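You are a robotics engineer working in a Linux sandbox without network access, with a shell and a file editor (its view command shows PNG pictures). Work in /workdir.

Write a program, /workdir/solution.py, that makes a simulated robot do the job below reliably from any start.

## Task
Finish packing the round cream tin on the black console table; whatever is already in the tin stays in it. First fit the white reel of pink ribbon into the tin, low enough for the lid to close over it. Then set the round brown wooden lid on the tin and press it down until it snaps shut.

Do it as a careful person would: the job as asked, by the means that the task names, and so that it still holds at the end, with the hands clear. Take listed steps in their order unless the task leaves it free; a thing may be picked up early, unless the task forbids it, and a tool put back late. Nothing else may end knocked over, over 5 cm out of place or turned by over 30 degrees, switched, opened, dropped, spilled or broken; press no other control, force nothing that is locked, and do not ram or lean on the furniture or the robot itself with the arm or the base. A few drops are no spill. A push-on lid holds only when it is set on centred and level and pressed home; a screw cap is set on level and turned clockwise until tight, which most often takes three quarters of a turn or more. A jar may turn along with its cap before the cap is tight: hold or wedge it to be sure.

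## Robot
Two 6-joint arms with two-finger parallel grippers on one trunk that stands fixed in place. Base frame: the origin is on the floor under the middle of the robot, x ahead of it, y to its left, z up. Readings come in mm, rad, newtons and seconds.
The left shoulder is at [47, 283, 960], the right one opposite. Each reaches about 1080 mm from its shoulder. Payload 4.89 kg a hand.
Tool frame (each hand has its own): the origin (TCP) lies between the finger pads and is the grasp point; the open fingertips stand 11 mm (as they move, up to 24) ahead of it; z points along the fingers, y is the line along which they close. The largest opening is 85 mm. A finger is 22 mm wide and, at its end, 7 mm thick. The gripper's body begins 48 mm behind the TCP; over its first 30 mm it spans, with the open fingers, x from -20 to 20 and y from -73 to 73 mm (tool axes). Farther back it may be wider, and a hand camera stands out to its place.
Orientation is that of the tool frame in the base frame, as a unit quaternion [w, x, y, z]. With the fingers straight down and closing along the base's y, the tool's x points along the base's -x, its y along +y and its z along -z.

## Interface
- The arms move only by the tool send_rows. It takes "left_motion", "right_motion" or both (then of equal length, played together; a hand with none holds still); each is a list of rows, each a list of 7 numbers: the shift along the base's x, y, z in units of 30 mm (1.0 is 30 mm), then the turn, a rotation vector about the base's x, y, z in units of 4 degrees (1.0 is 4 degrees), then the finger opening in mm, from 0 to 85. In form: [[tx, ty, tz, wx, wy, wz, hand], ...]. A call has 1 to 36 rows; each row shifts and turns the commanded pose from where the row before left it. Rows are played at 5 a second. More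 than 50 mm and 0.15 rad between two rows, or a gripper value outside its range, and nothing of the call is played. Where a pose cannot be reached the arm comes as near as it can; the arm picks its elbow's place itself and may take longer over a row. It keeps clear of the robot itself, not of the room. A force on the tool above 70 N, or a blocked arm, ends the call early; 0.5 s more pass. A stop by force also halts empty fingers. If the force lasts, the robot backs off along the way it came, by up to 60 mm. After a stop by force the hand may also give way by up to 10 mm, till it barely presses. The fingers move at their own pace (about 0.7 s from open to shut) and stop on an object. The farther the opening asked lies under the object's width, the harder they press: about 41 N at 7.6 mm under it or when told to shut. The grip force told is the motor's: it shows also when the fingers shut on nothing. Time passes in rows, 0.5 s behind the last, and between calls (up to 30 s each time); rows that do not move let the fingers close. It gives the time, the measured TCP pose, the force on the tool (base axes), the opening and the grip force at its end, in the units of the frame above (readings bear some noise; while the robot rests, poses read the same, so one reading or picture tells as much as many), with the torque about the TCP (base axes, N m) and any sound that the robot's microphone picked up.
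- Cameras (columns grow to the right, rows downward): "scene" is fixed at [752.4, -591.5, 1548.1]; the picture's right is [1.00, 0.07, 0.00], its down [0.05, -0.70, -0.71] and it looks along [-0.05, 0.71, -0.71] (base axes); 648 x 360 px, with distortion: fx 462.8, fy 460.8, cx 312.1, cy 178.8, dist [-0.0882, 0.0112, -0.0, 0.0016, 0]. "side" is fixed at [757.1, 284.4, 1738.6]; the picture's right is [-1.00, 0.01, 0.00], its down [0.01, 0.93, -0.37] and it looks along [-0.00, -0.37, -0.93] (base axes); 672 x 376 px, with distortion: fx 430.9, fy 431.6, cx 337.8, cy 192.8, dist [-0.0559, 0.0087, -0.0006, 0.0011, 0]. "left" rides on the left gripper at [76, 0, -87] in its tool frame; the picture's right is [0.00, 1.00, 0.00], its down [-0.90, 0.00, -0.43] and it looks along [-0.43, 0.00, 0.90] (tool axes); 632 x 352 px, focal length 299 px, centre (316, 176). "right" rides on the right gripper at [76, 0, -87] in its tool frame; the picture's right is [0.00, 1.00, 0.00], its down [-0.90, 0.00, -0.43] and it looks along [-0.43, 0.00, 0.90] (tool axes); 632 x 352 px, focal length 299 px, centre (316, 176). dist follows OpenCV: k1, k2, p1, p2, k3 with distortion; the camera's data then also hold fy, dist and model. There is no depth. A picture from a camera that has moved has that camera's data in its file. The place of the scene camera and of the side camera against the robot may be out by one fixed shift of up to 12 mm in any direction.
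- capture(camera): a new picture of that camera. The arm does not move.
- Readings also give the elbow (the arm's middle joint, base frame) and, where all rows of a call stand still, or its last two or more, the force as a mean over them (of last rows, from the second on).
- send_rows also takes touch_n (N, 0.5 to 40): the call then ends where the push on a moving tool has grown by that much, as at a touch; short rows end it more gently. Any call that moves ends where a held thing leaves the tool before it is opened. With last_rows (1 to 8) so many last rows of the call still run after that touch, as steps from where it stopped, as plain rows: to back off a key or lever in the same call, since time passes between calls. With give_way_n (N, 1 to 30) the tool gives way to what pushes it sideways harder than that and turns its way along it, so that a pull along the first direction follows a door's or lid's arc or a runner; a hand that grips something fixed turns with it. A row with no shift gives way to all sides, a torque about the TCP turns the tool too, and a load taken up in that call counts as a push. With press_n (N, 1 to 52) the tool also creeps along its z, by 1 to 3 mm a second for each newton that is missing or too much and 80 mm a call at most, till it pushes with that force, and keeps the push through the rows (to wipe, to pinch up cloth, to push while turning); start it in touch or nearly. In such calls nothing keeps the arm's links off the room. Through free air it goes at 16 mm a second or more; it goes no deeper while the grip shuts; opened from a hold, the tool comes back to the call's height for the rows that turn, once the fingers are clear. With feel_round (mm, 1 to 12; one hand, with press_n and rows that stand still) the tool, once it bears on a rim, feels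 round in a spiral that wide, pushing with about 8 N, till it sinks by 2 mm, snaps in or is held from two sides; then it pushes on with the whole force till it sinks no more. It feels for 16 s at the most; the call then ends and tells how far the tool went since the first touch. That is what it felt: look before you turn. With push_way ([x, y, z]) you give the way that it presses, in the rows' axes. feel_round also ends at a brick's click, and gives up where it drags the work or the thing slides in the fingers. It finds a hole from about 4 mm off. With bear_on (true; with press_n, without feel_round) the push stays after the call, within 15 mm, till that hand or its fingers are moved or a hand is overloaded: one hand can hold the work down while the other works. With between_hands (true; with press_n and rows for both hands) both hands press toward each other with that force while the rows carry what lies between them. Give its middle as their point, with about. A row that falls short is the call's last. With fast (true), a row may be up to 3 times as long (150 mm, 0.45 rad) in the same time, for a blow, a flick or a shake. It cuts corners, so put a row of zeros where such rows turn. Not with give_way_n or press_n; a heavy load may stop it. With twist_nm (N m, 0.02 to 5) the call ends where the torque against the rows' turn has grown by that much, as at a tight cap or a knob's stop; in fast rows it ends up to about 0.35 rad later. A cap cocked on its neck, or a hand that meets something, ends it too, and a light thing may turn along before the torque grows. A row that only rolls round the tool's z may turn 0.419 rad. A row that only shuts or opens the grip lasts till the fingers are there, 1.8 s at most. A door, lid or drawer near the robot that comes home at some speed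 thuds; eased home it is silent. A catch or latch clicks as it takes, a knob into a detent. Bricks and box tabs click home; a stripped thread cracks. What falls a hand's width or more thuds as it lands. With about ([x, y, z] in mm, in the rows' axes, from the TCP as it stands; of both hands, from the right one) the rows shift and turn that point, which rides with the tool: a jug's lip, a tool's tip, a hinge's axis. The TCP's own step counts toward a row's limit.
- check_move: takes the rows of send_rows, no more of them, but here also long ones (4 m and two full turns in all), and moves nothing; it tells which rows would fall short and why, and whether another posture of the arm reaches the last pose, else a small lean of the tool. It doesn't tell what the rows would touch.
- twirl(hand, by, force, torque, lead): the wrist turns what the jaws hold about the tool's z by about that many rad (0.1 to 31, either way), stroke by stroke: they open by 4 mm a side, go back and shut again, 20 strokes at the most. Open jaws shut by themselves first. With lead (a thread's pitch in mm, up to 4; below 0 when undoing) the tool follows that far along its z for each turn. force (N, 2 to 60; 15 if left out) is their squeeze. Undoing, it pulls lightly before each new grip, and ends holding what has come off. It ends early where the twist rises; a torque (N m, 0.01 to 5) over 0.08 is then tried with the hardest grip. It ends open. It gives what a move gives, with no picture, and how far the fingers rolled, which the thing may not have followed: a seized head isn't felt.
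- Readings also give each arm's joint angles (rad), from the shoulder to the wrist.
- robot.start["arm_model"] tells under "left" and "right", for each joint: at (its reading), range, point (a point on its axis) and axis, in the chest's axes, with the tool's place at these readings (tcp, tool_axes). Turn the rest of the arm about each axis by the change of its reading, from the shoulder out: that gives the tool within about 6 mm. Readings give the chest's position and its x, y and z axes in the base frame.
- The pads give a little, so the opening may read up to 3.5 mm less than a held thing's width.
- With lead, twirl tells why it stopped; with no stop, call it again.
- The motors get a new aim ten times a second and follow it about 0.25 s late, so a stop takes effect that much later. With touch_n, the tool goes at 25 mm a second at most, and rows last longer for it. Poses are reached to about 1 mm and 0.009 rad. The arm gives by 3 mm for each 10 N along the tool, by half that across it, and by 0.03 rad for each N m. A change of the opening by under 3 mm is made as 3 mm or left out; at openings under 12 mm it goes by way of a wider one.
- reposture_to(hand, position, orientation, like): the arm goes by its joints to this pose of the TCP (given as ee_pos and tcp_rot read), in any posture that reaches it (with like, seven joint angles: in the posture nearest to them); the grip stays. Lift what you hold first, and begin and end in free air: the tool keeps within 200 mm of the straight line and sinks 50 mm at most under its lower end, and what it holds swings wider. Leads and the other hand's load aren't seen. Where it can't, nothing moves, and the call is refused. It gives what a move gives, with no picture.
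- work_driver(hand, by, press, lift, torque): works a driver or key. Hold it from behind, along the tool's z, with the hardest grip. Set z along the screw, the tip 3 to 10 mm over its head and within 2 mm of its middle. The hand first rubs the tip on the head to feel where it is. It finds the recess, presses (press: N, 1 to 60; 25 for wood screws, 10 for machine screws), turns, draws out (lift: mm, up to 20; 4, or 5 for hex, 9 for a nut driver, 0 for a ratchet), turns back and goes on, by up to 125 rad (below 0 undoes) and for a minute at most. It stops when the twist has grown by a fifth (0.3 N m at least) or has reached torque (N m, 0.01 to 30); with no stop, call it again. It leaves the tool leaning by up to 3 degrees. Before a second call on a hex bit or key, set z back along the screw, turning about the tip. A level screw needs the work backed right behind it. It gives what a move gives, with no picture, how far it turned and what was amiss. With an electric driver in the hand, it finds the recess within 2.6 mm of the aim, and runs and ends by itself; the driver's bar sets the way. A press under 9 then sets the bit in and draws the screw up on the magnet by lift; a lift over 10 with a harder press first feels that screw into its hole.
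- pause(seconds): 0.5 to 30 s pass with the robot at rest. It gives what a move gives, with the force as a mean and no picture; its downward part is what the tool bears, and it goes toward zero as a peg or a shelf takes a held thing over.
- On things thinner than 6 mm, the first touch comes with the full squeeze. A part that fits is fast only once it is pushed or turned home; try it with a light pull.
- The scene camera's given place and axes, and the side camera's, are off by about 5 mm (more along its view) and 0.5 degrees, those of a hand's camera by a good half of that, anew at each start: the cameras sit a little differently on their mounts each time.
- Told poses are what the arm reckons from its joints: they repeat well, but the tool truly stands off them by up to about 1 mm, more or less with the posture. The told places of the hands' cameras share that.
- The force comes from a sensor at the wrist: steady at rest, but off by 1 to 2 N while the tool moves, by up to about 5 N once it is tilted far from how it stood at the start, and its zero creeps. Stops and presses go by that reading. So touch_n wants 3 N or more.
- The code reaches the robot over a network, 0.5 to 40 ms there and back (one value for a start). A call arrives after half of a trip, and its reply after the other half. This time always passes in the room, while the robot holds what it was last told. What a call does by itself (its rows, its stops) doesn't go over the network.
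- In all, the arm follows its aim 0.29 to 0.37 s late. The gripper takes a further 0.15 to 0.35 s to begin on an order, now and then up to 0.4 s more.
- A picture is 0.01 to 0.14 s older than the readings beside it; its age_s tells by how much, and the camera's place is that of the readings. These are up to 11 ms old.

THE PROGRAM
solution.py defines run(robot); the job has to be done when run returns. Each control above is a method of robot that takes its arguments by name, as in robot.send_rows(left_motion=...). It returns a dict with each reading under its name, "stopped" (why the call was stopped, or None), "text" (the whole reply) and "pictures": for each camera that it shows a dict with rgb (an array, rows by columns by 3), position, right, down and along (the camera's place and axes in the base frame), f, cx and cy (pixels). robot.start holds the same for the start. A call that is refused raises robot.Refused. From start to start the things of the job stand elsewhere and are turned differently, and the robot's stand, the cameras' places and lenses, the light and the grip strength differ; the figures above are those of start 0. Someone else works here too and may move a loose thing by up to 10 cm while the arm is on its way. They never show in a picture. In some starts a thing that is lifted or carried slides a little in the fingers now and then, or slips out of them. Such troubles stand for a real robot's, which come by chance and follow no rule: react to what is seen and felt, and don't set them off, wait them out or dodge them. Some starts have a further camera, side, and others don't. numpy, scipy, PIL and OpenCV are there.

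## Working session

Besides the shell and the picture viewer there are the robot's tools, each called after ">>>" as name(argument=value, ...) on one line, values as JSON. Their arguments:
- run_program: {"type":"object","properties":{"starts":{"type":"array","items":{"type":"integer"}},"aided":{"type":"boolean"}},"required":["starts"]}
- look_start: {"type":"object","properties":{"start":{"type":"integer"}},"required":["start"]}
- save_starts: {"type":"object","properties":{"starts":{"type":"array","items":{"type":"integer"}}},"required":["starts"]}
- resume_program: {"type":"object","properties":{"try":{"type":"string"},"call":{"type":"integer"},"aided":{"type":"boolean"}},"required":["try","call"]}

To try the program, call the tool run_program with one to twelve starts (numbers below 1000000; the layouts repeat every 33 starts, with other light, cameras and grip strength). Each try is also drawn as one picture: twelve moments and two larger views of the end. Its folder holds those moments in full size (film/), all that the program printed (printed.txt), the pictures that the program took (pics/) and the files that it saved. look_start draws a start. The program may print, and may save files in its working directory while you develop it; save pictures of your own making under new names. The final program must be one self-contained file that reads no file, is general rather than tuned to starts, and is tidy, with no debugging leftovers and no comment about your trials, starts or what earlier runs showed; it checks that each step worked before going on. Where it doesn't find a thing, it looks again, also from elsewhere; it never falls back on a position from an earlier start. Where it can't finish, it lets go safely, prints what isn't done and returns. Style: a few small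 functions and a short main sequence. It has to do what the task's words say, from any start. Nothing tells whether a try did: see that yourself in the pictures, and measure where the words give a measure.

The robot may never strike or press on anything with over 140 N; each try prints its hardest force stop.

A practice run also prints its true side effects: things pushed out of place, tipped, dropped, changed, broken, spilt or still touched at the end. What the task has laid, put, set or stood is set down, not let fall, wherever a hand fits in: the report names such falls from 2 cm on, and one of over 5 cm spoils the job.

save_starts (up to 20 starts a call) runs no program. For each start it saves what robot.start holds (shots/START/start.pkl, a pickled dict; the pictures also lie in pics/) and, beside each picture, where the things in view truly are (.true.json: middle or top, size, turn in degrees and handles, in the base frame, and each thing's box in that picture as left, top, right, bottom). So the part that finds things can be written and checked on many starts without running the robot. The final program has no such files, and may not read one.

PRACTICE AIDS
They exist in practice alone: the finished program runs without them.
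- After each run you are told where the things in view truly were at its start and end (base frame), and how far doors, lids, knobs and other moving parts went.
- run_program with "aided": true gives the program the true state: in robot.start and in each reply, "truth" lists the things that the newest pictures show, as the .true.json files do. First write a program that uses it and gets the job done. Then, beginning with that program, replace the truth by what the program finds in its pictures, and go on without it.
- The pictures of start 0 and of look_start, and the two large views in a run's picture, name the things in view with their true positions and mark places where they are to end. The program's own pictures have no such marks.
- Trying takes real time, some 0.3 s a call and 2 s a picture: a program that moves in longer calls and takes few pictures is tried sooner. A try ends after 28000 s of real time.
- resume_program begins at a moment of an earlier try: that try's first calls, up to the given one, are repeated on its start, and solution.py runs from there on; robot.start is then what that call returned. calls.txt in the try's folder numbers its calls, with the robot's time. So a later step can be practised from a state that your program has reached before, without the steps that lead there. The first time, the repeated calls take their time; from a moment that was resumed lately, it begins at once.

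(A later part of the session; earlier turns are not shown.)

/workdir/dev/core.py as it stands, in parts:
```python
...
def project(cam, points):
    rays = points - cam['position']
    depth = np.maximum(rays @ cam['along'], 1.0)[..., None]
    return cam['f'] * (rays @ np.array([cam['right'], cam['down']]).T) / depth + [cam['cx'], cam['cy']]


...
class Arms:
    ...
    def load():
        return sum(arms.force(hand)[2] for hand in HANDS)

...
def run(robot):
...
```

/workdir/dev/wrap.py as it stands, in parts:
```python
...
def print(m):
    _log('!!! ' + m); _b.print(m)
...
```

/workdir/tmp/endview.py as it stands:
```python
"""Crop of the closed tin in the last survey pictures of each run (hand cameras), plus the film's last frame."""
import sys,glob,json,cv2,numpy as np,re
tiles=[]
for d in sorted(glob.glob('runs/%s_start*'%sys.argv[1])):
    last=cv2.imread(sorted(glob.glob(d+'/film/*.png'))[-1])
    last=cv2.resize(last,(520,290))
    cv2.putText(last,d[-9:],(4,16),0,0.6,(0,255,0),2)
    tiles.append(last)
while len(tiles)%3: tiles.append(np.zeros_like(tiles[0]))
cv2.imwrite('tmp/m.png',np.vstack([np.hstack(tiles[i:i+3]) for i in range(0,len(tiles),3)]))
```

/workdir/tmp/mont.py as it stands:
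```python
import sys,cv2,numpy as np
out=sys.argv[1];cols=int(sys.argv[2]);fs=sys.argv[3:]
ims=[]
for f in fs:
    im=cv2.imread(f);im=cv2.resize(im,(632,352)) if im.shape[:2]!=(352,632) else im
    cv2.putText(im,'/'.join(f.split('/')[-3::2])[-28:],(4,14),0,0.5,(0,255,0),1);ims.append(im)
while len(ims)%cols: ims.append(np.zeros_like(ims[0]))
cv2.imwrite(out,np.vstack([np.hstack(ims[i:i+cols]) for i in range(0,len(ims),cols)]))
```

View /workdir/tmp/m.png

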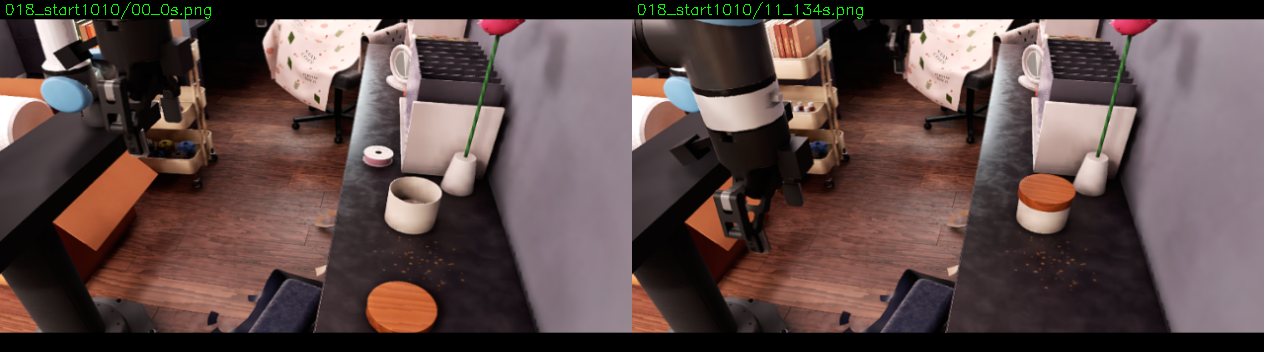

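>>> run_program(starts=[1012,1013,1014,1015,1016,1017,1018,1019,1020,1021,1022])

```text
start 1012: the program ran to its end; ended at 136 s after 97 calls; force stops 0; side effects: none; picture: runs/019_start1012/film.png
truly, at the start (base frame, mm): ribbon reel middle [875.0, 266.0, 758.0], turned 99.0 degrees; round tin middle [948.0, 50.0, 790.0], turned -16.0 degrees; card blank middle [605.0, -610.0, 880.0], turned -93.0 degrees
truly, at the end (base frame, mm): ribbon reel middle [946.0, 49.0, 788.0], turned 92.0 degrees; round tin middle [947.0, 51.0, 790.0], turned -16.0 degrees; card blank middle [605.0, -610.0, 880.0], turned -93.0 degrees; kraft gift tag middle [755.0, -610.0, 881.0], turned -86.0 degrees; embossing folder middle [418.0, -665.0, 940.0], turned to -0.0 degrees (shut 0.0, open 105.0); embosser bed middle [420.0, -670.0, 930.0], slid to -1.0 (shut -1.0, open 237.0)
truly, parts that move: near console drawer slides from 0 (shut) to 240 (open) mm: 0 at the start, 0 to 0 on the way, 0 at the end; embossing folder turns from 0 (shut) to 105 (open) degrees: -0 at the start, -0 to -0 on the way, -0 at the end; embosser bed slides from -1 (shut) to 237 (open) mm: -1 at the start, -1 to -1 on the way, -1 at the end

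start 1013: the program ran to its end; ended at 200 s after 142 calls; force stops 0; side effects: none; picture: runs/019_start1013/film.png
truly, at the start (base frame, mm): ribbon reel middle [841.0, 333.0, 758.0], turned -25.0 degrees; round tin middle [982.0, 79.0, 790.0], turned -65.0 degrees; paper flower vase middle [1070.0, 310.0, 996.0], turned 0.0 degrees
truly, at the end (base frame, mm): ribbon reel middle [953.0, 64.0, 788.0], turned -45.0 degrees; round tin middle [953.0, 65.0, 790.0], turned -68.0 degrees; card blank middle [605.0, -560.0, 880.0], turned -93.0 degrees; kraft gift tag middle [755.0, -560.0, 881.0], turned -86.0 degrees; embossing folder middle [418.0, -615.0, 940.0], turned to -0.0 degrees (shut 0.0, open 105.0); embosser bed middle [420.0, -620.0, 930.0], slid to -1.0 (shut -1.0, open 237.0); ink pad middle [895.0, -570.0, 887.0], turned -90.0 degrees; card blank middle [605.0, -715.0, 880.0], turned -90.0 degrees
truly, parts that move: near console drawer slides from 0 (shut) to 240 (open) mm: 0 at the start, 0 to 0 on the way, 0 at the end; embossing folder turns from 0 (shut) to 105 (open) degrees: -0 at the start, -0 to -0 on the way, -0 at the end; embosser bed slides from -1 (shut) to 237 (open) mm: -1 at the start, -1 to -1 on the way, -1 at the end
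Trouble while fitting the reel into the tin: a move was stopped (stopped in row 4 (left hand): the held thing left the tool; the commanded pose is now the measured one).

start 1014: the program ran to its end; ended at 137 s after 100 calls; force stops 0; side effects: none; picture: runs/019_start1014/film.png
truly, at the start (base frame, mm): ribbon reel middle [858.0, 103.0, 758.0], turned 118.0 degrees; round tin middle [991.0, -64.0, 790.0], turned -158.0 degrees; card blank middle [605.0, -660.0, 880.0], turned -93.0 degrees; kraft gift tag middle [755.0, -660.0, 881.0], turned -86.0 degrees; round tin lid middle [930.0, -220.0, 757.0], turned 0.0 degrees
truly, at the end (base frame, mm): ribbon reel middle [992.0, -62.0, 788.0], turned 108.0 degrees; round tin middle [990.0, -63.0, 790.0], turned -158.0 degrees; card blank middle [605.0, -660.0, 880.0], turned -93.0 degrees; kraft gift tag middle [755.0, -660.0, 881.0], turned -86.0 degrees
truly, parts that move: near console drawer slides from 0 (shut) to 240 (open) mm: 0 at the start, 0 to 0 on the way, 0 at the end

start 1015: the program ran to its end; ended at 190 s after 136 calls; force stops 0; side effects: none; picture: runs/019_start1015/film.png
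truly, at the start (base frame, mm): ribbon reel middle [806.0, 220.0, 758.0], turned 41.0 degrees; round tin middle [1020.0, -76.0, 790.0], turned 68.0 degrees
truly, at the end (base frame, mm): ribbon reel middle [1006.0, -76.0, 788.0], turned 26.0 degrees; round tin middle [1004.0, -76.0, 790.0], turned 71.0 degrees; card blank middle [555.0, -660.0, 880.0], turned -93.0 degrees; kraft gift tag middle [705.0, -660.0, 881.0], turned -86.0 degrees; ring binder middle [990.0, 315.0, 887.0], turned -90.0 degrees; ring binder middle [990.0, 362.0, 887.0], turned -90.0 degrees; paper flower vase middle [1020.0, 210.0, 996.0], turned 0.0 degrees; ring binder middle [990.0, 410.0, 887.0], turned -90.0 degrees
truly, parts that move: near console drawer slides from 0 (shut) to 240 (open) mm: 0 at the start, 0 to 0 on the way, 0 at the end

start 1016: the program ran to its end; ended at 159 s after 113 calls; force stops 0; side effects: none; picture: runs/019_start1016/film.png
truly, at the start (base frame, mm): ribbon reel middle [856.0, 232.0, 758.0], turned 111.0 degrees; round tin middle [880.0, -17.0, 790.0], turned -94.0 degrees
truly, at the end (base frame, mm): ribbon reel middle [879.0, -16.0, 788.0], turned 94.0 degrees; round tin middle [880.0, -17.0, 790.0], turned -95.0 degrees; card blank middle [605.0, -610.0, 880.0], turned -93.0 degrees; kraft gift tag middle [755.0, -610.0, 881.0], turned -86.0 degrees; embossing folder middle [418.0, -665.0, 940.0], turned to -0.0 degrees (shut 0.0, open 105.0); embosser bed middle [420.0, -670.0, 930.0], slid to -1.0 (shut -1.0, open 237.0)
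truly, parts that move: near console drawer slides from 0 (shut) to 240 (open) mm: 0 at the start, 0 to 0 on the way, 0 at the end; embossing folder turns from 0 (shut) to 105 (open) degrees: -0 at the start, -0 to -0 on the way, -0 at the end; embosser bed slides from -1 (shut) to 237 (open) mm: -1 at the start, -1 to -1 on the way, -1 at the end

start 1017: the program ran to its end; ended at 130 s after 97 calls; force stops 0; side effects: none; picture: runs/019_start1017/film.png
truly, at the start (base frame, mm): ribbon reel middle [839.0, 208.0, 758.0], turned 140.0 degrees; round tin middle [936.0, 40.0, 790.0], turned 109.0 degrees
truly, at the end (base frame, mm): ribbon reel middle [936.0, 39.0, 788.0], turned 135.0 degrees; round tin middle [936.0, 40.0, 790.0], turned 108.0 degrees; card blank middle [605.0, -660.0, 880.0], turned -93.0 degrees; kraft gift tag middle [755.0, -660.0, 881.0], turned -86.0 degrees
truly, parts that move: near console drawer slides from 0 (shut) to 240 (open) mm: 0 at the start, 0 to 0 on the way, 0 at the end

start 1018: the program ran to its end; ended at 207 s after 137 calls; force stops 0; side effects: none; picture: runs/019_start1018/film.png
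truly, at the start (base frame, mm): ribbon reel middle [827.0, 240.0, 758.0], turned -5.0 degrees; round tin middle [1079.0, 177.0, 790.0], turned 29.0 degrees
truly, at the end (base frame, mm): ribbon reel middle [1066.0, 167.0, 788.0], turned -9.0 degrees; round tin middle [1066.0, 167.0, 790.0], turned 27.0 degrees; card blank middle [605.0, -560.0, 880.0], turned -93.0 degrees; kraft gift tag middle [755.0, -560.0, 881.0], turned -86.0 degrees; embosser bed middle [420.0, -620.0, 930.0], slid to -1.0 (shut -1.0, open 237.0)
truly, parts that move: near console drawer slides from 0 (shut) to 240 (open) mm: 0 at the start, 0 to 0 on the way, 0 at the end; embosser bed slides from -1 (shut) to 237 (open) mm: -1 at the start, -1 to -1 on the way, -1 at the end

start 1019: the program ran to its end; ended at 158 s after 113 calls; force stops 0; side effects: none; picture: runs/019_start1019/film.png
truly, at the start (base frame, mm): ribbon reel middle [808.0, 263.0, 758.0], turned -122.0 degrees; round tin middle [960.0, 104.0, 790.0], turned -30.0 degrees; kraft gift tag middle [705.0, -560.0, 881.0], turned -86.0 degrees; paper flower vase middle [1020.0, 310.0, 996.0], turned 0.0 degrees; card blank middle [555.0, -560.0, 880.0], turned -93.0 degrees; ring binder middle [990.0, 415.0, 887.0], turned -90.0 degrees; ring binder middle [990.0, 462.0, 887.0], turned -90.0 degrees; ink pad middle [845.0, -570.0, 887.0], turned -90.0 degrees; ring binder middle [990.0, 510.0, 887.0], turned -90.0 degrees; round tin lid middle [880.0, -120.0, 757.0], turned 0.0 degrees
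truly, at the end (base frame, mm): ribbon reel middle [960.0, 104.0, 788.0], turned -131.0 degrees; round tin middle [959.0, 104.0, 790.0], turned -30.0 degrees; card blank middle [555.0, -560.0, 880.0], turned -93.0 degrees; kraft gift tag middle [705.0, -560.0, 881.0], turned -86.0 degrees; ink pad middle [845.0, -570.0, 887.0], turned -90.0 degrees; embossing folder middle [368.0, -615.0, 940.0], turned to -0.0 degrees (shut 0.0, open 105.0); embosser bed middle [370.0, -620.0, 930.0], slid to -1.0 (shut -1.0, open 237.0); paper flower vase middle [1020.0, 310.0, 996.0], turned 0.0 degrees; ring binder middle [990.0, 415.0, 887.0], turned -90.0 degrees; kraft gift tag middle [705.0, -700.0, 881.0], turned -90.0 degrees
truly, parts that move: near console drawer slides from 0 (shut) to 240 (open) mm: 0 at the start, 0 to 0 on the way, 0 at the end; embossing folder turns from 0 (shut) to 105 (open) degrees: -0 at the start, -0 to -0 on the way, -0 at the end; embosser bed slides from -1 (shut) to 237 (open) mm: -1 at the start, -1 to -1 on the way, -1 at the end
Trouble while fitting the reel into the tin: a move was stopped (stopped in row 4 (left hand): the held thing left the tool; the commanded pose is now the measured one).

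start 1020: the program ran to its end; ended at 132 s after 97 calls; force stops 0; side effects: none; picture: runs/019_start1020/film.png
truly, at the start (base frame, mm): ribbon reel middle [809.0, 165.0, 758.0], turned 152.0 degrees; round tin middle [977.0, -57.0, 790.0], turned -78.0 degrees; round tin lid middle [880.0, -220.0, 757.0], turned 0.0 degrees
truly, at the end (base frame, mm): ribbon reel middle [974.0, -57.0, 788.0], turned 134.0 degrees; round tin middle [976.0, -57.0, 790.0], turned -78.0 degrees; card blank middle [555.0, -660.0, 880.0], turned -93.0 degrees; kraft gift tag middle [705.0, -660.0, 881.0], turned -86.0 degrees; ring binder middle [990.0, 315.0, 887.0], turned -90.0 degrees; ring binder middle [990.0, 362.0, 887.0], turned -90.0 degrees; paper flower vase middle [1020.0, 210.0, 996.0], turned 0.0 degrees; ring binder middle [990.0, 410.0, 887.0], turned -90.0 degrees
truly, parts that move: near console drawer slides from 0 (shut) to 240 (open) mm: 0 at the start, 0 to 0 on the way, 0 at the end

start 1021: the program ran to its end; ended at 145 s after 103 calls; force stops 0; side effects: none; picture: runs/019_start1021/film.png
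truly, at the start (base frame, mm): ribbon reel middle [790.0, 68.0, 758.0], turned 70.0 degrees; round tin middle [928.0, -83.0, 790.0], turned -87.0 degrees; kraft gift tag middle [705.0, -660.0, 881.0], turned -86.0 degrees; card blank middle [555.0, -660.0, 880.0], turned -93.0 degrees
truly, at the end (base frame, mm): ribbon reel middle [927.0, -85.0, 788.0], turned 70.0 degrees; round tin middle [928.0, -82.0, 790.0], turned -87.0 degrees; card blank middle [555.0, -660.0, 880.0], turned -93.0 degrees; kraft gift tag middle [705.0, -660.0, 881.0], turned -86.0 degrees; ring binder middle [990.0, 315.0, 887.0], turned -90.0 degrees; ring binder middle [990.0, 362.0, 887.0], turned -90.0 degrees; paper flower vase middle [1020.0, 210.0, 996.0], turned 0.0 degrees; ring binder middle [990.0, 410.0, 887.0], turned -90.0 degrees; round tin lid middle [928.0, -82.0, 827.0], turned -10.0 degrees
truly, parts that move: near console drawer slides from 0 (shut) to 240 (open) mm: 0 at the start, 0 to 0 on the way, 0 at the end

start 1022: the program ran to its end; ended at 199 s after 137 calls; force stops 0; side effects: none; picture: runs/019_start1022/film.png
truly, at the start (base frame, mm): ribbon reel middle [814.0, 188.0, 758.0], turned 127.0 degrees; round tin middle [1020.0, 73.0, 790.0], turned -147.0 degrees; ring binder middle [990.0, 415.0, 887.0], turned -90.0 degrees; ring binder middle [990.0, 462.0, 887.0], turned -90.0 degrees; paper flower vase middle [1020.0, 310.0, 996.0], turned 0.0 degrees; ring binder middle [990.0, 510.0, 887.0], turned -90.0 degrees; ring binder middle [990.0, 557.0, 887.0], turned -90.0 degrees; card blank middle [555.0, -560.0, 880.0], turned -93.0 degrees; ring binder middle [990.0, 605.0, 887.0], turned -90.0 degrees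; kraft gift tag middle [705.0, -560.0, 881.0], turned -86.0 degrees
truly, at the end (base frame, mm): ribbon reel middle [1003.0, 70.0, 788.0], turned 127.0 degrees; round tin middle [1003.0, 70.0, 790.0], turned -144.0 degrees; card blank middle [555.0, -560.0, 880.0], turned -93.0 degrees; kraft gift tag middle [705.0, -560.0, 881.0], turned -86.0 degrees; ink pad middle [845.0, -570.0, 887.0], turned -90.0 degrees; embossing folder middle [368.0, -615.0, 940.0], turned to -0.0 degrees (shut 0.0, open 105.0); embosser bed middle [370.0, -620.0, 930.0], slid to -1.0 (shut -1.0, open 237.0); paper flower vase middle [1020.0, 310.0, 996.0], turned 0.0 degrees; ring binder middle [990.0, 415.0, 887.0], turned -90.0 degrees; kraft gift tag middle [705.0, -700.0, 881.0], turned -90.0 degrees
truly, parts that move: near console drawer slides from 0 (shut) to 240 (open) mm: 0 at the start, 0 to 0 on the way, 0 at the end; embossing folder turns from 0 (shut) to 105 (open) degrees: -0 at the start, -0 to -0 on the way, -0 at the end; embosser bed slides from -1 (shut) to 237 (open) mm: -1 at the start, -1 to -1 on the way, -1 at the end
```

```bash
cd /workdir && python3 tmp/endview.py 019; grep -l "Not done" runs/019_start*/printed.txt; echo checked
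```

```text
checked
```

View /workdir/tmp/m.png

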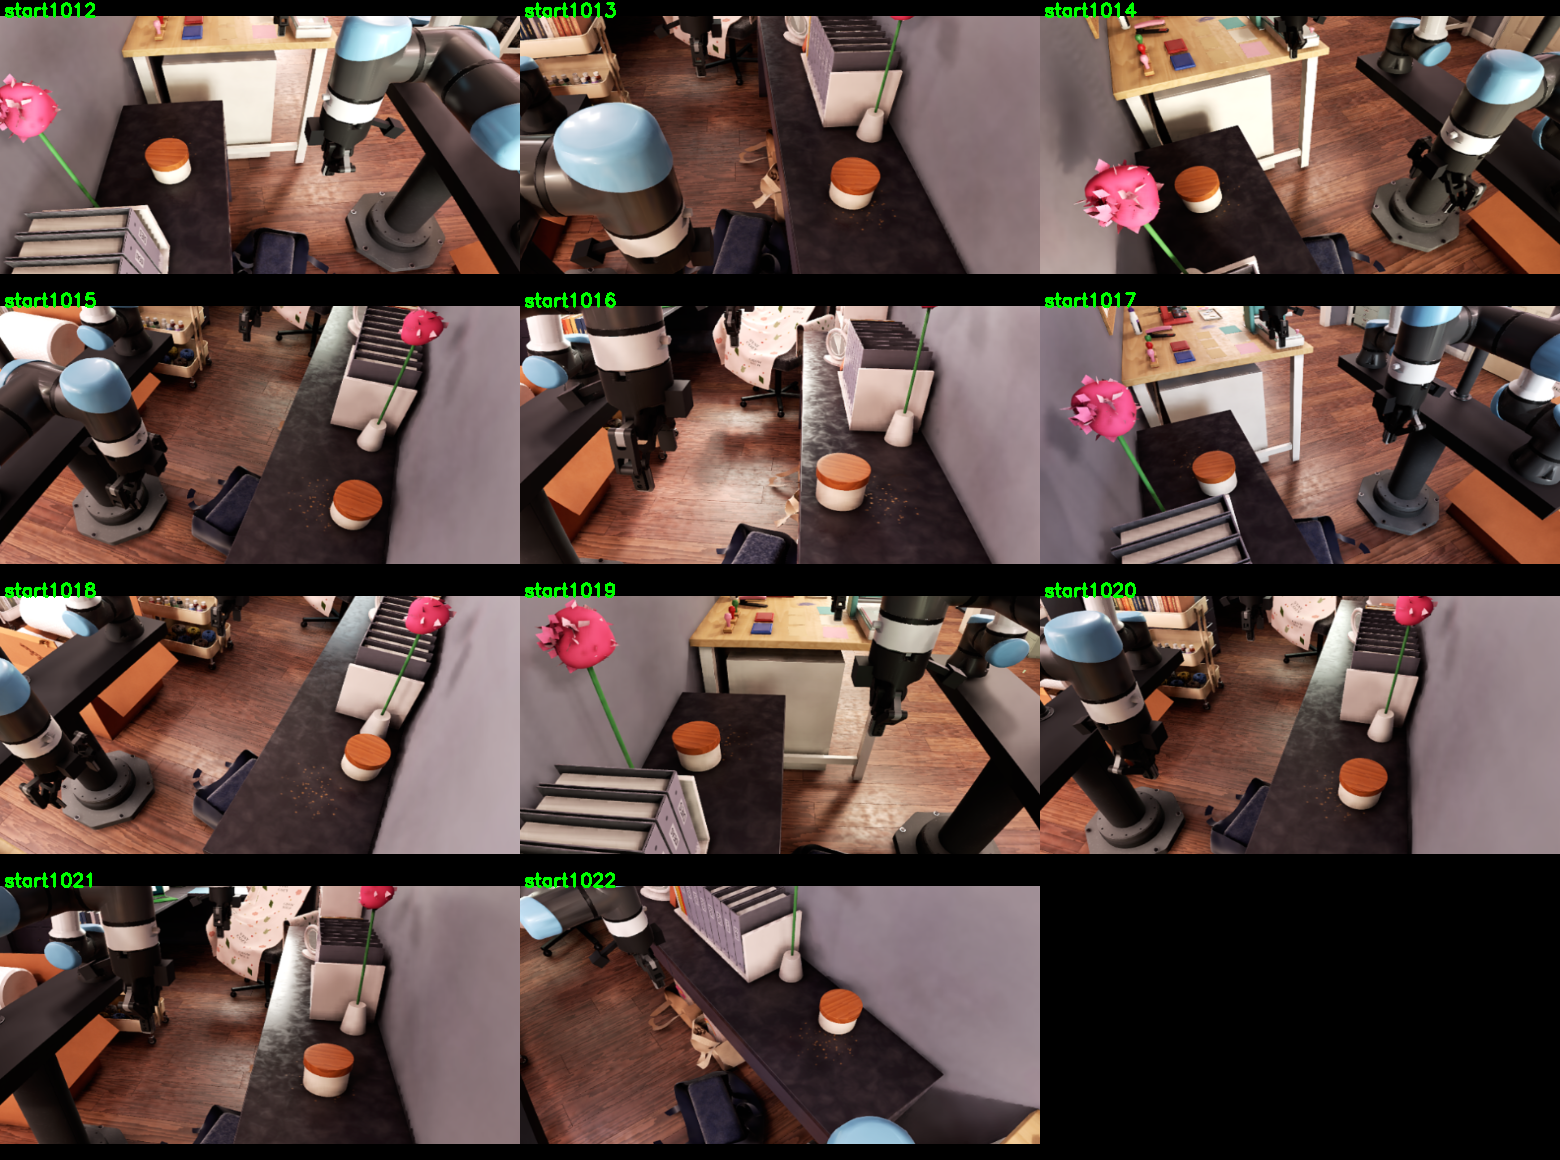

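>>> run_program(starts=[1023,1024,1025,1026,1027,1028,1029,1030,1031,1032])

```text
start 1023: the program ran to its end; ended at 193 s after 143 calls; force stops 0; side effects: none; picture: runs/020_start1023/film.png
truly, at the start (base frame, mm): ribbon reel middle [879.0, 186.0, 758.0], turned 81.0 degrees; round tin middle [969.0, -11.0, 790.0], turned 48.0 degrees; paper flower vase middle [1120.0, 260.0, 996.0], turned 0.0 degrees
truly, at the end (base frame, mm): ribbon reel middle [969.0, -12.0, 788.0], turned 83.0 degrees; round tin middle [970.0, -11.0, 790.0], turned 48.0 degrees; card blank middle [655.0, -610.0, 880.0], turned -93.0 degrees; embossing folder middle [468.0, -665.0, 940.0], turned to -0.0 degrees (shut 0.0, open 105.0); kraft gift tag middle [805.0, -610.0, 881.0], turned -86.0 degrees; embosser bed middle [470.0, -670.0, 930.0], slid to -1.0 (shut -1.0, open 237.0)
truly, parts that move: embossing folder turns from 0 (shut) to 105 (open) degrees: -0 at the start, -0 to -0 on the way, -0 at the end; embosser bed slides from -1 (shut) to 237 (open) mm: -1 at the start, -1 to -1 on the way, -1 at the end; near console drawer slides from 0 (shut) to 240 (open) mm: 0 at the start, 0 to 0 on the way, 0 at the end
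Trouble while fitting the reel into the tin: a move was stopped (stopped in row 4 (left hand): the held thing left the tool; the commanded pose is now the measured one).

start 1024: the program ran to its end; ended at 138 s after 97 calls; force stops 0; side effects: none; picture: runs/020_start1024/film.png
truly, at the start (base frame, mm): ribbon reel middle [806.0, 51.0, 758.0], turned 76.0 degrees; round tin middle [961.0, 9.0, 790.0], turned -14.0 degrees
truly, at the end (base frame, mm): ribbon reel middle [958.0, 9.0, 788.0], turned 83.0 degrees; round tin middle [959.0, 10.0, 790.0], turned -14.0 degrees; card blank middle [555.0, -610.0, 880.0], turned -93.0 degrees; kraft gift tag middle [705.0, -610.0, 881.0], turned -86.0 degrees; paper flower vase middle [1020.0, 260.0, 996.0], turned 0.0 degrees; ring binder middle [990.0, 365.0, 887.0], turned -90.0 degrees; ink pad middle [845.0, -620.0, 887.0], turned -90.0 degrees; ring binder middle [990.0, 412.0, 887.0], turned -90.0 degrees; embossing folder middle [368.0, -665.0, 940.0], turned to -0.0 degrees (shut 0.0, open 105.0)
truly, parts that move: near console drawer slides from 0 (shut) to 240 (open) mm: 0 at the start, 0 to 0 on the way, 0 at the end; embossing folder turns from 0 (shut) to 105 (open) degrees: -0 at the start, -0 to -0 on the way, -0 at the end

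start 1025: the program ran to its end; ended at 200 s after 137 calls; force stops 0; side effects: none; picture: runs/020_start1025/film.png
truly, at the start (base frame, mm): ribbon reel middle [866.0, 115.0, 758.0], turned -20.0 degrees; round tin middle [1054.0, 69.0, 790.0], turned -114.0 degrees
truly, at the end (base frame, mm): ribbon reel middle [1037.0, 67.0, 788.0], turned -18.0 degrees; round tin middle [1037.0, 67.0, 790.0], turned -110.0 degrees; card blank middle [555.0, -660.0, 880.0], turned -93.0 degrees; kraft gift tag middle [705.0, -660.0, 881.0], turned -86.0 degrees; ring binder middle [990.0, 315.0, 887.0], turned -90.0 degrees; ring binder middle [990.0, 362.0, 887.0], turned -90.0 degrees; paper flower vase middle [1020.0, 210.0, 996.0], turned 0.0 degrees; ring binder middle [990.0, 410.0, 887.0], turned -90.0 degrees
truly, parts that move: near console drawer slides from 0 (shut) to 240 (open) mm: 0 at the start, 0 to 0 on the way, 0 at the end

start 1026: the program ran to its end; ended at 132 s after 96 calls; force stops 0; side effects: none; picture: runs/020_start1026/film.png
truly, at the start (base frame, mm): ribbon reel middle [811.0, 231.0, 758.0], turned 76.0 degrees; round tin middle [847.0, 47.0, 790.0], turned -65.0 degrees; paper flower vase middle [1020.0, 210.0, 996.0], turned 0.0 degrees; ribbon reel middle [847.0, 47.0, 762.0], turned -65.0 degrees
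truly, at the end (base frame, mm): ribbon reel middle [847.0, 46.0, 788.0], turned 65.0 degrees; round tin middle [846.0, 48.0, 790.0], turned -65.0 degrees; card blank middle [555.0, -660.0, 880.0], turned -93.0 degrees; round tin lid middle [846.0, 48.0, 827.0], turned -10.0 degrees; kraft gift tag middle [705.0, -660.0, 881.0], turned -86.0 degrees; ring binder middle [990.0, 315.0, 887.0], turned -90.0 degrees; ring binder middle [990.0, 362.0, 887.0], turned -90.0 degrees; paper flower vase middle [1020.0, 210.0, 996.0], turned 0.0 degrees; ring binder middle [990.0, 410.0, 887.0], turned -90.0 degrees
truly, parts that move: near console drawer slides from 0 (shut) to 240 (open) mm: 0 at the start, 0 to 0 on the way, 0 at the end

start 1027: the program ran to its end; ended at 209 s after 140 calls; force stops 0; side effects: none; picture: runs/020_start1027/film.png
truly, at the start (base frame, mm): ribbon reel middle [795.0, 405.0, 758.0], turned -124.0 degrees; round tin middle [1018.0, 166.0, 790.0], turned -130.0 degrees; paper flower vase middle [1020.0, 310.0, 996.0], turned 0.0 degrees; ring binder middle [990.0, 415.0, 887.0], turned -90.0 degrees; ring binder middle [990.0, 462.0, 887.0], turned -90.0 degrees; ring binder middle [990.0, 510.0, 887.0], turned -90.0 degrees
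truly, at the end (base frame, mm): ribbon reel middle [1004.0, 160.0, 788.0], turned -132.0 degrees; round tin middle [1006.0, 161.0, 790.0], turned -128.0 degrees; card blank middle [555.0, -560.0, 880.0], turned -93.0 degrees; kraft gift tag middle [705.0, -560.0, 881.0], turned -86.0 degrees; ink pad middle [845.0, -570.0, 887.0], turned -90.0 degrees; embosser bed middle [370.0, -620.0, 930.0], slid to -1.0 (shut -1.0, open 237.0); paper flower vase middle [1020.0, 310.0, 996.0], turned 0.0 degrees; ring binder middle [990.0, 415.0, 887.0], turned -90.0 degrees
truly, parts that move: near console drawer slides from 0 (shut) to 240 (open) mm: 0 at the start, 0 to 0 on the way, 0 at the end; embosser bed slides from -1 (shut) to 237 (open) mm: -1 at the start, -1 to -1 on the way, -1 at the end

start 1028: the program ran to its end; ended at 227 s after 154 calls; force stops 0; side effects: none; picture: runs/020_start1028/film.png
truly, at the start (base frame, mm): ribbon reel middle [932.0, 277.0, 758.0], turned 10.0 degrees; round tin middle [1064.0, 126.0, 790.0], turned 125.0 degrees; card blank middle [655.0, -560.0, 880.0], turned -93.0 degrees
truly, at the end (base frame, mm): ribbon reel middle [1047.0, 119.0, 788.0], turned 5.0 degrees; round tin middle [1048.0, 118.0, 790.0], turned 128.0 degrees; card blank middle [655.0, -560.0, 880.0], turned -93.0 degrees; embossing folder middle [468.0, -615.0, 940.0], turned to -0.0 degrees (shut 0.0, open 105.0); embosser bed middle [470.0, -620.0, 930.0], slid to -1.0 (shut -1.0, open 237.0); kraft gift tag middle [805.0, -560.0, 881.0], turned -86.0 degrees
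truly, parts that move: embossing folder turns from 0 (shut) to 105 (open) degrees: -0 at the start, -0 to -0 on the way, -0 at the end; embosser bed slides from -1 (shut) to 237 (open) mm: -1 at the start, -1 to -1 on the way, -1 at the end; near console drawer slides from 0 (shut) to 240 (open) mm: 0 at the start, 0 to 0 on the way, 0 at the end

start 1029: the program ran to its end; ended at 136 s after 97 calls; force stops 0; side effects: none; picture: runs/020_start1029/film.png
truly, at the start (base frame, mm): ribbon reel middle [835.0, 328.0, 758.0], turned -24.0 degrees; round tin middle [956.0, -13.0, 790.0], turned 105.0 degrees; card blank middle [605.0, -610.0, 880.0], turned -93.0 degrees
truly, at the end (base frame, mm): ribbon reel middle [959.0, -12.0, 788.0], turned -46.0 degrees; round tin middle [956.0, -12.0, 790.0], turned 105.0 degrees; card blank middle [605.0, -610.0, 880.0], turned -93.0 degrees; kraft gift tag middle [755.0, -610.0, 881.0], turned -86.0 degrees; embossing folder middle [418.0, -665.0, 940.0], turned to -0.0 degrees (shut 0.0, open 105.0); embosser bed middle [420.0, -670.0, 930.0], slid to -1.0 (shut -1.0, open 237.0)
truly, parts that move: near console drawer slides from 0 (shut) to 240 (open) mm: 0 at the start, 0 to 0 on the way, 0 at the end; embossing folder turns from 0 (shut) to 105 (open) degrees: -0 at the start, -0 to -0 on the way, -0 at the end; embosser bed slides from -1 (shut) to 237 (open) mm: -1 at the start, -1 to -1 on the way, -1 at the end

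start 1030: the program ran to its end; ended at 194 s after 136 calls; force stops 0; side effects: none; picture: runs/020_start1030/film.png
truly, at the start (base frame, mm): ribbon reel middle [833.0, 88.0, 758.0], turned 31.0 degrees; round tin middle [1015.0, -30.0, 790.0], turned -51.0 degrees; card blank middle [605.0, -660.0, 880.0], turned -93.0 degrees; kraft gift tag middle [755.0, -660.0, 881.0], turned -86.0 degrees; embossing folder middle [418.0, -715.0, 940.0], turned to -0.0 degrees (shut 0.0, open 105.0)
truly, at the end (base frame, mm): ribbon reel middle [998.0, -31.0, 788.0], turned 22.0 degrees; round tin middle [997.0, -32.0, 790.0], turned -50.0 degrees; card blank middle [605.0, -660.0, 880.0], turned -93.0 degrees; kraft gift tag middle [755.0, -660.0, 881.0], turned -86.0 degrees
truly, parts that move: embossing folder turns from 0 (shut) to 105 (open) degrees: -0 at the start, -0 to -0 on the way, -0 at the end; near console drawer slides from 0 (shut) to 240 (open) mm: 0 at the start, 0 to 0 on the way, 0 at the end

start 1031: the program ran to its end; ended at 142 s after 100 calls; force stops 0; side effects: none; picture: runs/020_start1031/film.png
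truly, at the start (base frame, mm): ribbon reel middle [873.0, 257.0, 758.0], turned 174.0 degrees; round tin middle [970.0, 53.0, 790.0], turned 32.0 degrees
truly, at the end (base frame, mm): ribbon reel middle [970.0, 54.0, 788.0], turned 171.0 degrees; round tin middle [970.0, 54.0, 790.0], turned 32.0 degrees; card blank middle [605.0, -660.0, 880.0], turned -93.0 degrees; kraft gift tag middle [755.0, -660.0, 881.0], turned -86.0 degrees
truly, parts that move: near console drawer slides from 0 (shut) to 240 (open) mm: 0 at the start, 0 to 0 on the way, 0 at the end

start 1032: the program ran to its end; ended at 139 s after 97 calls; force stops 0; side effects: none; picture: runs/020_start1032/film.png
truly, at the start (base frame, mm): ribbon reel middle [802.0, 345.0, 758.0], turned -94.0 degrees; round tin middle [965.0, 85.0, 790.0], turned -173.0 degrees; round tin lid middle [880.0, -170.0, 757.0], turned 0.0 degrees; kraft gift tag middle [705.0, -610.0, 881.0], turned -86.0 degrees; card blank middle [555.0, -610.0, 880.0], turned -93.0 degrees
truly, at the end (base frame, mm): ribbon reel middle [964.0, 87.0, 788.0], turned -109.0 degrees; round tin middle [964.0, 87.0, 790.0], turned -173.0 degrees; card blank middle [555.0, -610.0, 880.0], turned -93.0 degrees; kraft gift tag middle [705.0, -610.0, 881.0], turned -86.0 degrees; paper flower vase middle [1020.0, 260.0, 996.0], turned 0.0 degrees; ring binder middle [990.0, 365.0, 887.0], turned -90.0 degrees; ink pad middle [845.0, -620.0, 887.0], turned -90.0 degrees; ring binder middle [990.0, 412.0, 887.0], turned -90.0 degrees; embossing folder middle [368.0, -665.0, 940.0], turned to -0.0 degrees (shut 0.0, open 105.0)
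truly, parts that move: near console drawer slides from 0 (shut) to 240 (open) mm: 0 at the start, 0 to 0 on the way, 0 at the end; embossing folder turns from 0 (shut) to 105 (open) degrees: -0 at the start, -0 to -0 on the way, -0 at the end
```

```bash
cd /workdir && python3 tmp/endview.py 020; echo "not done:"; grep -l "Not done" runs/0{18,19,20}_start*/printed.txt; echo "trouble:"; grep -c "Trouble" runs/0{18,19,20}_start*/printed.txt | grep -v ":0"; cmp solution.py runs/020_start1032/solution.py && cmp solution.py runs/018_start1000/solution.py && echo same file
```

```text
not done:
trouble:
runs/018_start1005/printed.txt:1
runs/019_start1013/printed.txt:1
runs/019_start1019/printed.txt:1
runs/020_start1023/printed.txt:1
same file
```

View /workdir/tmp/m.png

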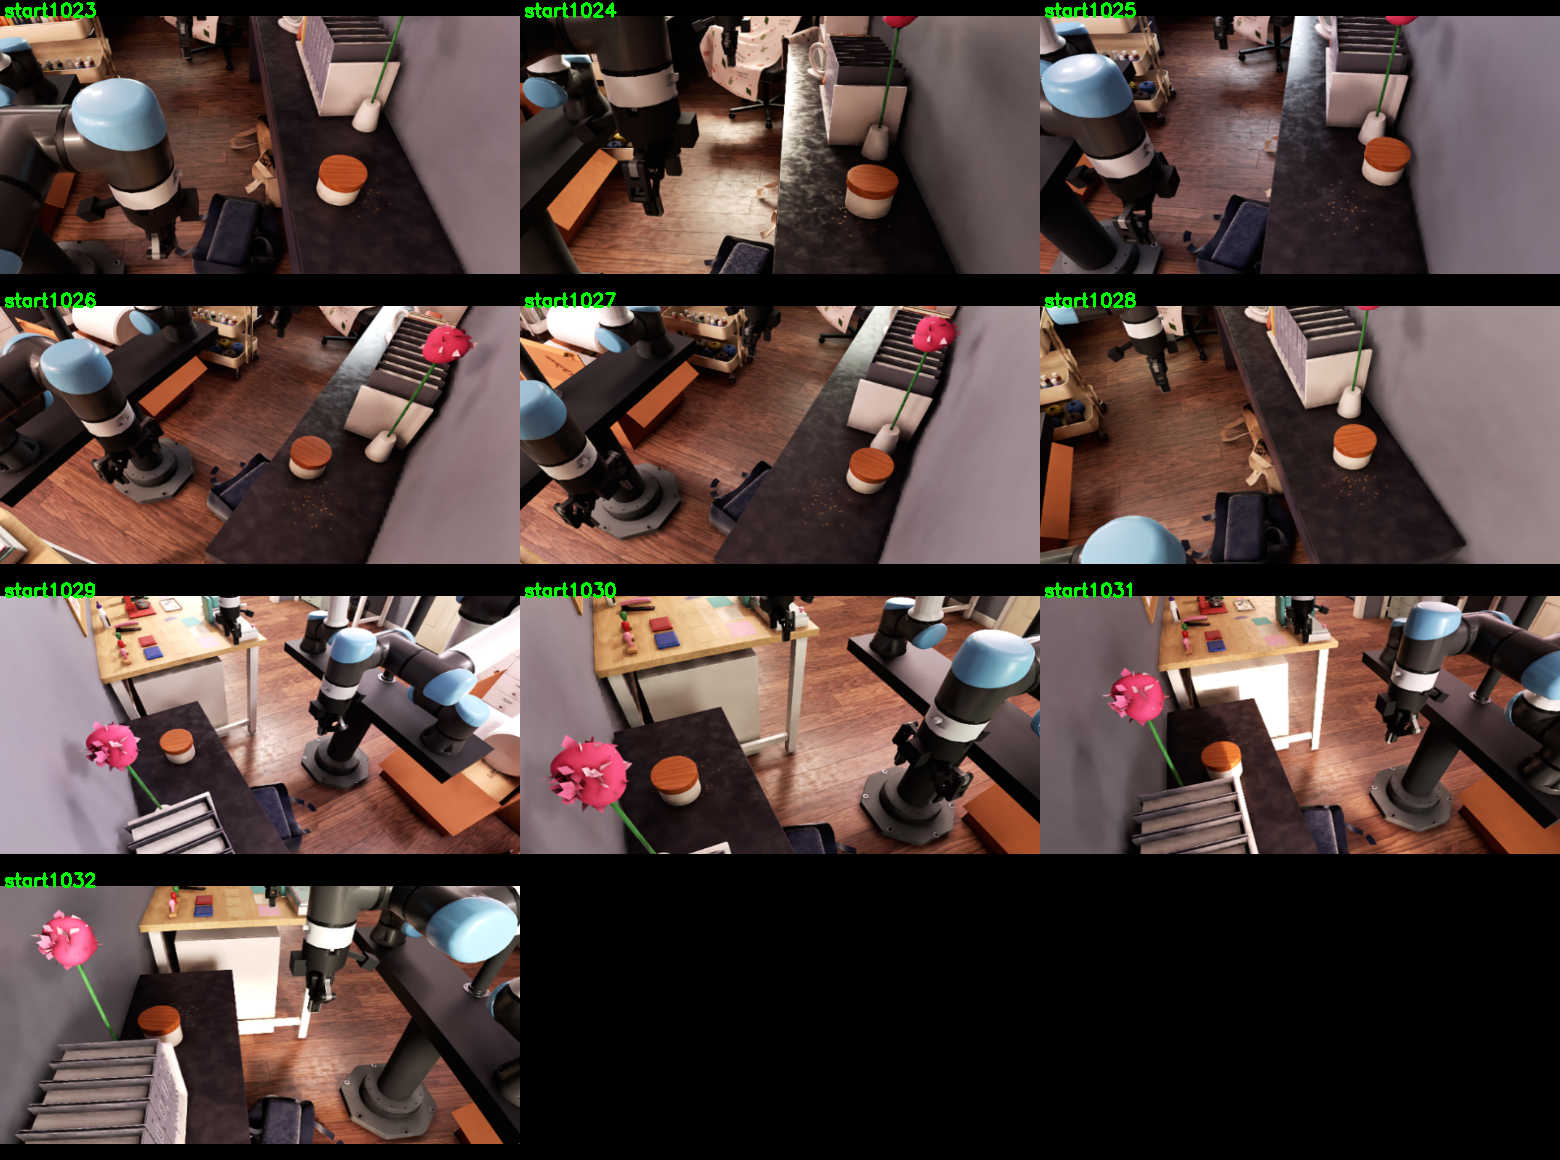

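View /workdir/runs/020_start1028/film.png

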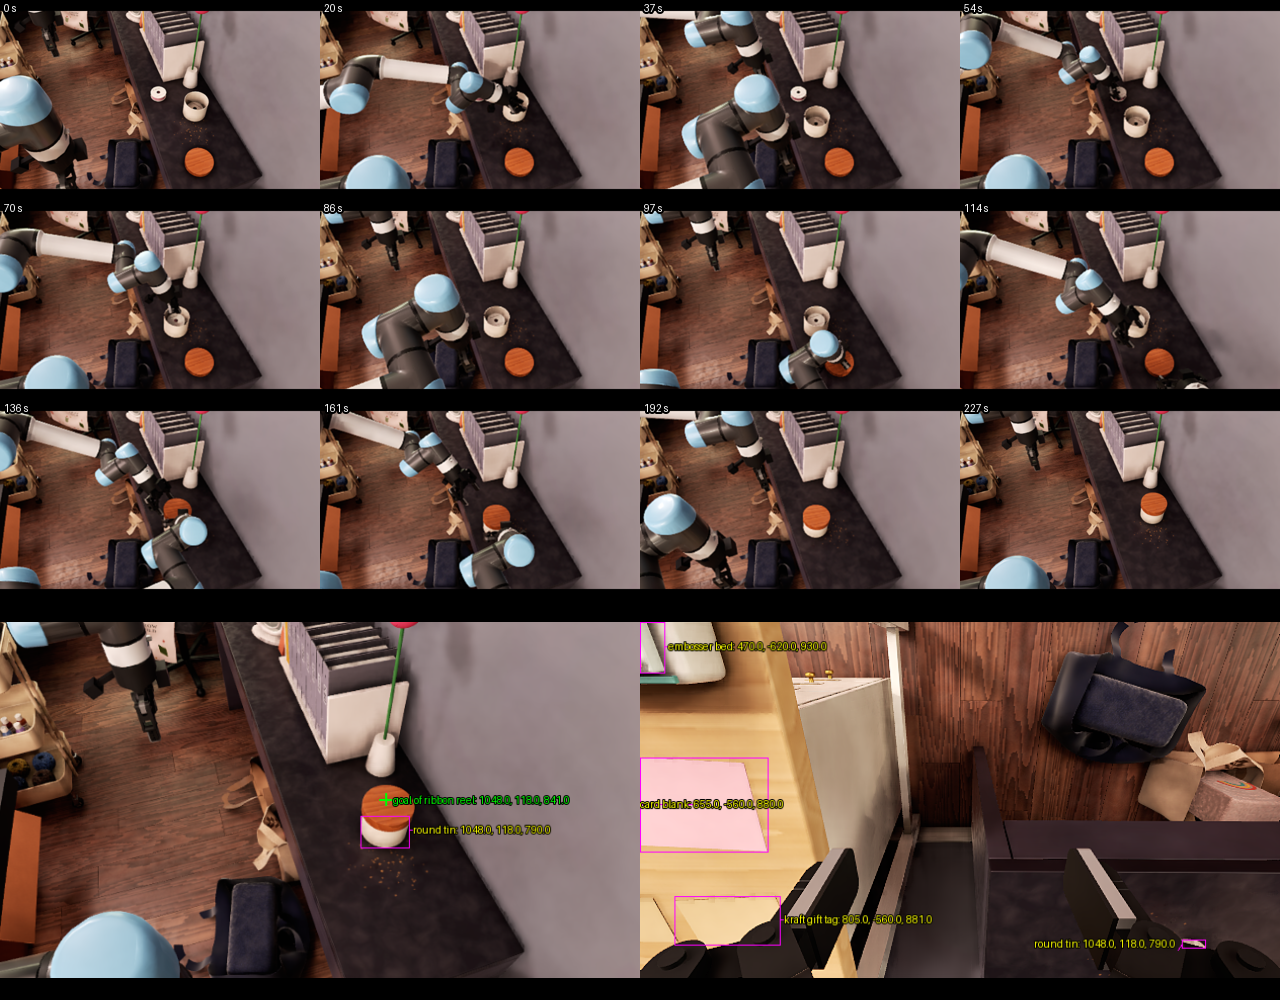

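```bash
cd /workdir && python3 - <<'E'
import glob,json,subprocess,os
out=[]
for d in ['018_start1005','019_start1013','019_start1019','020_start1023']:
    fs=sorted(glob.glob(f'runs/{d}/pics/*_left.json'))
    high=[f for f in fs if json.load(open(f))['position'][2]>1090 and not os.path.basename(f).startswith('000')]
    k=2 if d in('018_start1005','019_start1013') else 1
    print(d,[os.path.basename(f)[:3] for f in high])
    out+= [high[k-1].replace('.json','.png'),high[k].replace('.json','.png')]
subprocess.run(['python3','tmp/mont.py','tmp/m.png','2']+out)
E
```

```text
018_start1005 ['003', '029', '051', '098', '150', '170', '186']
019_start1013 ['004', '032', '053', '093', '146', '166']
019_start1019 ['003', '024', '065', '118']
020_start1023 ['003', '024', '080', '101', '153']
```

View /workdir/tmp/m.png

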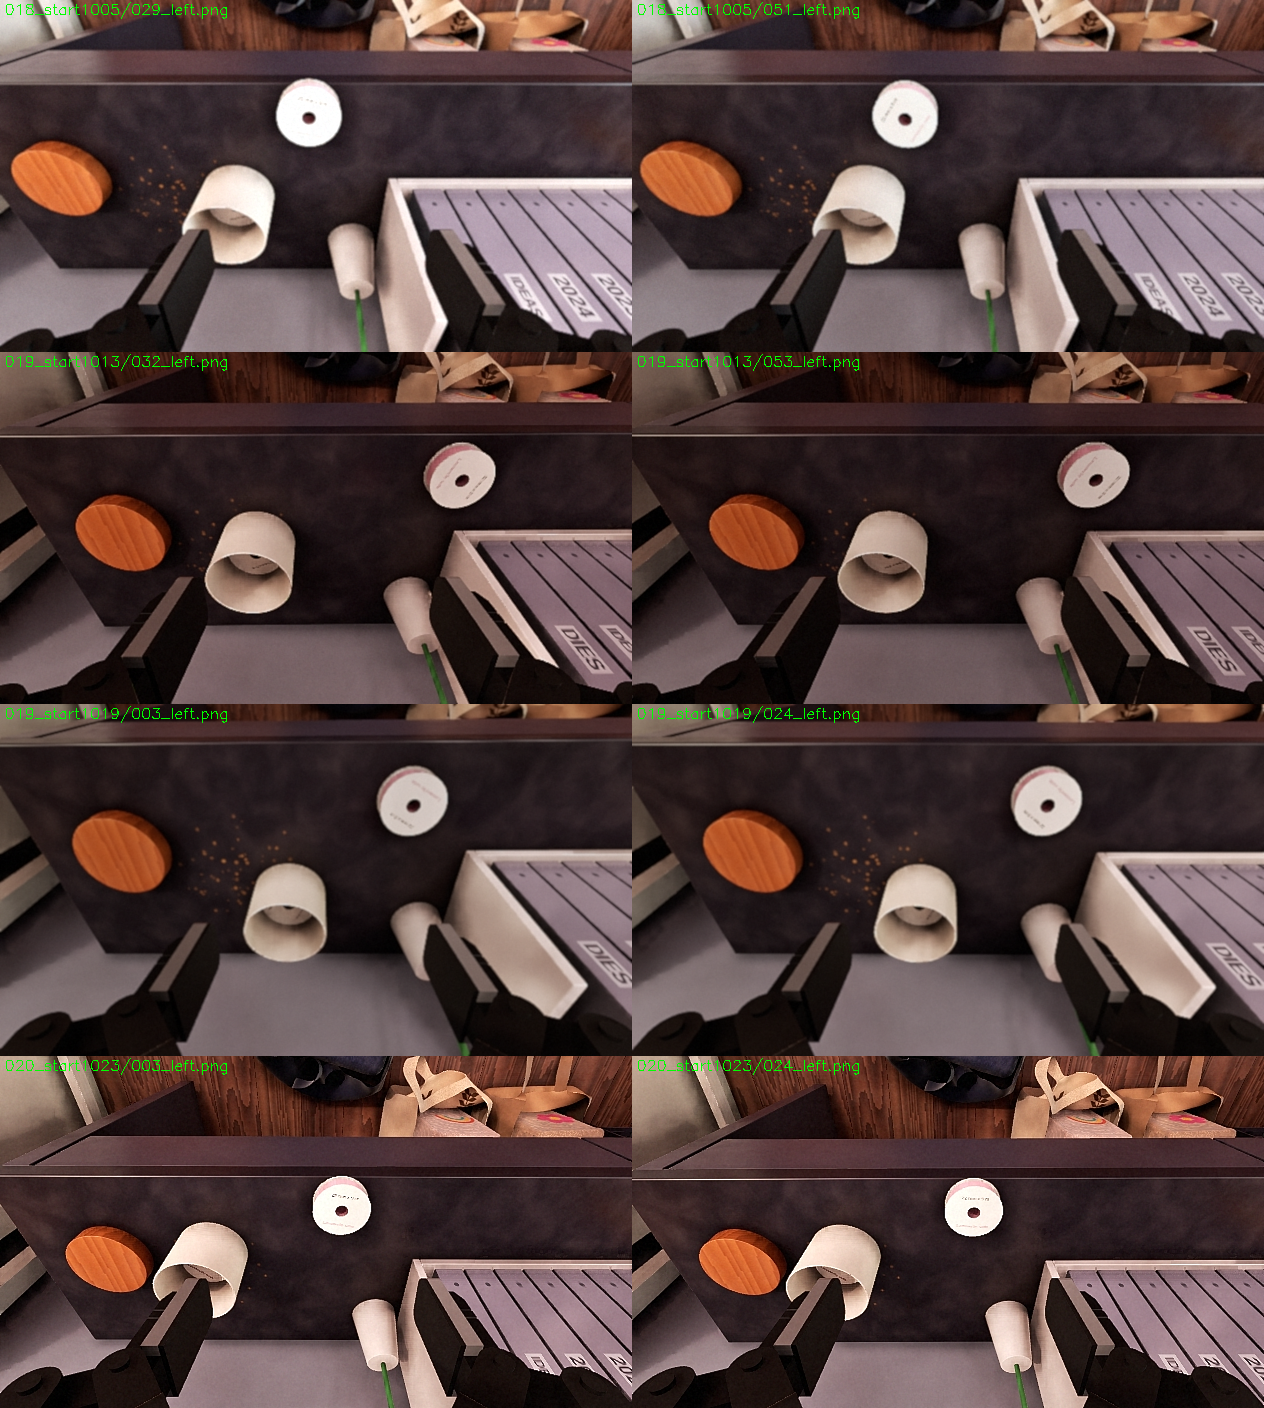

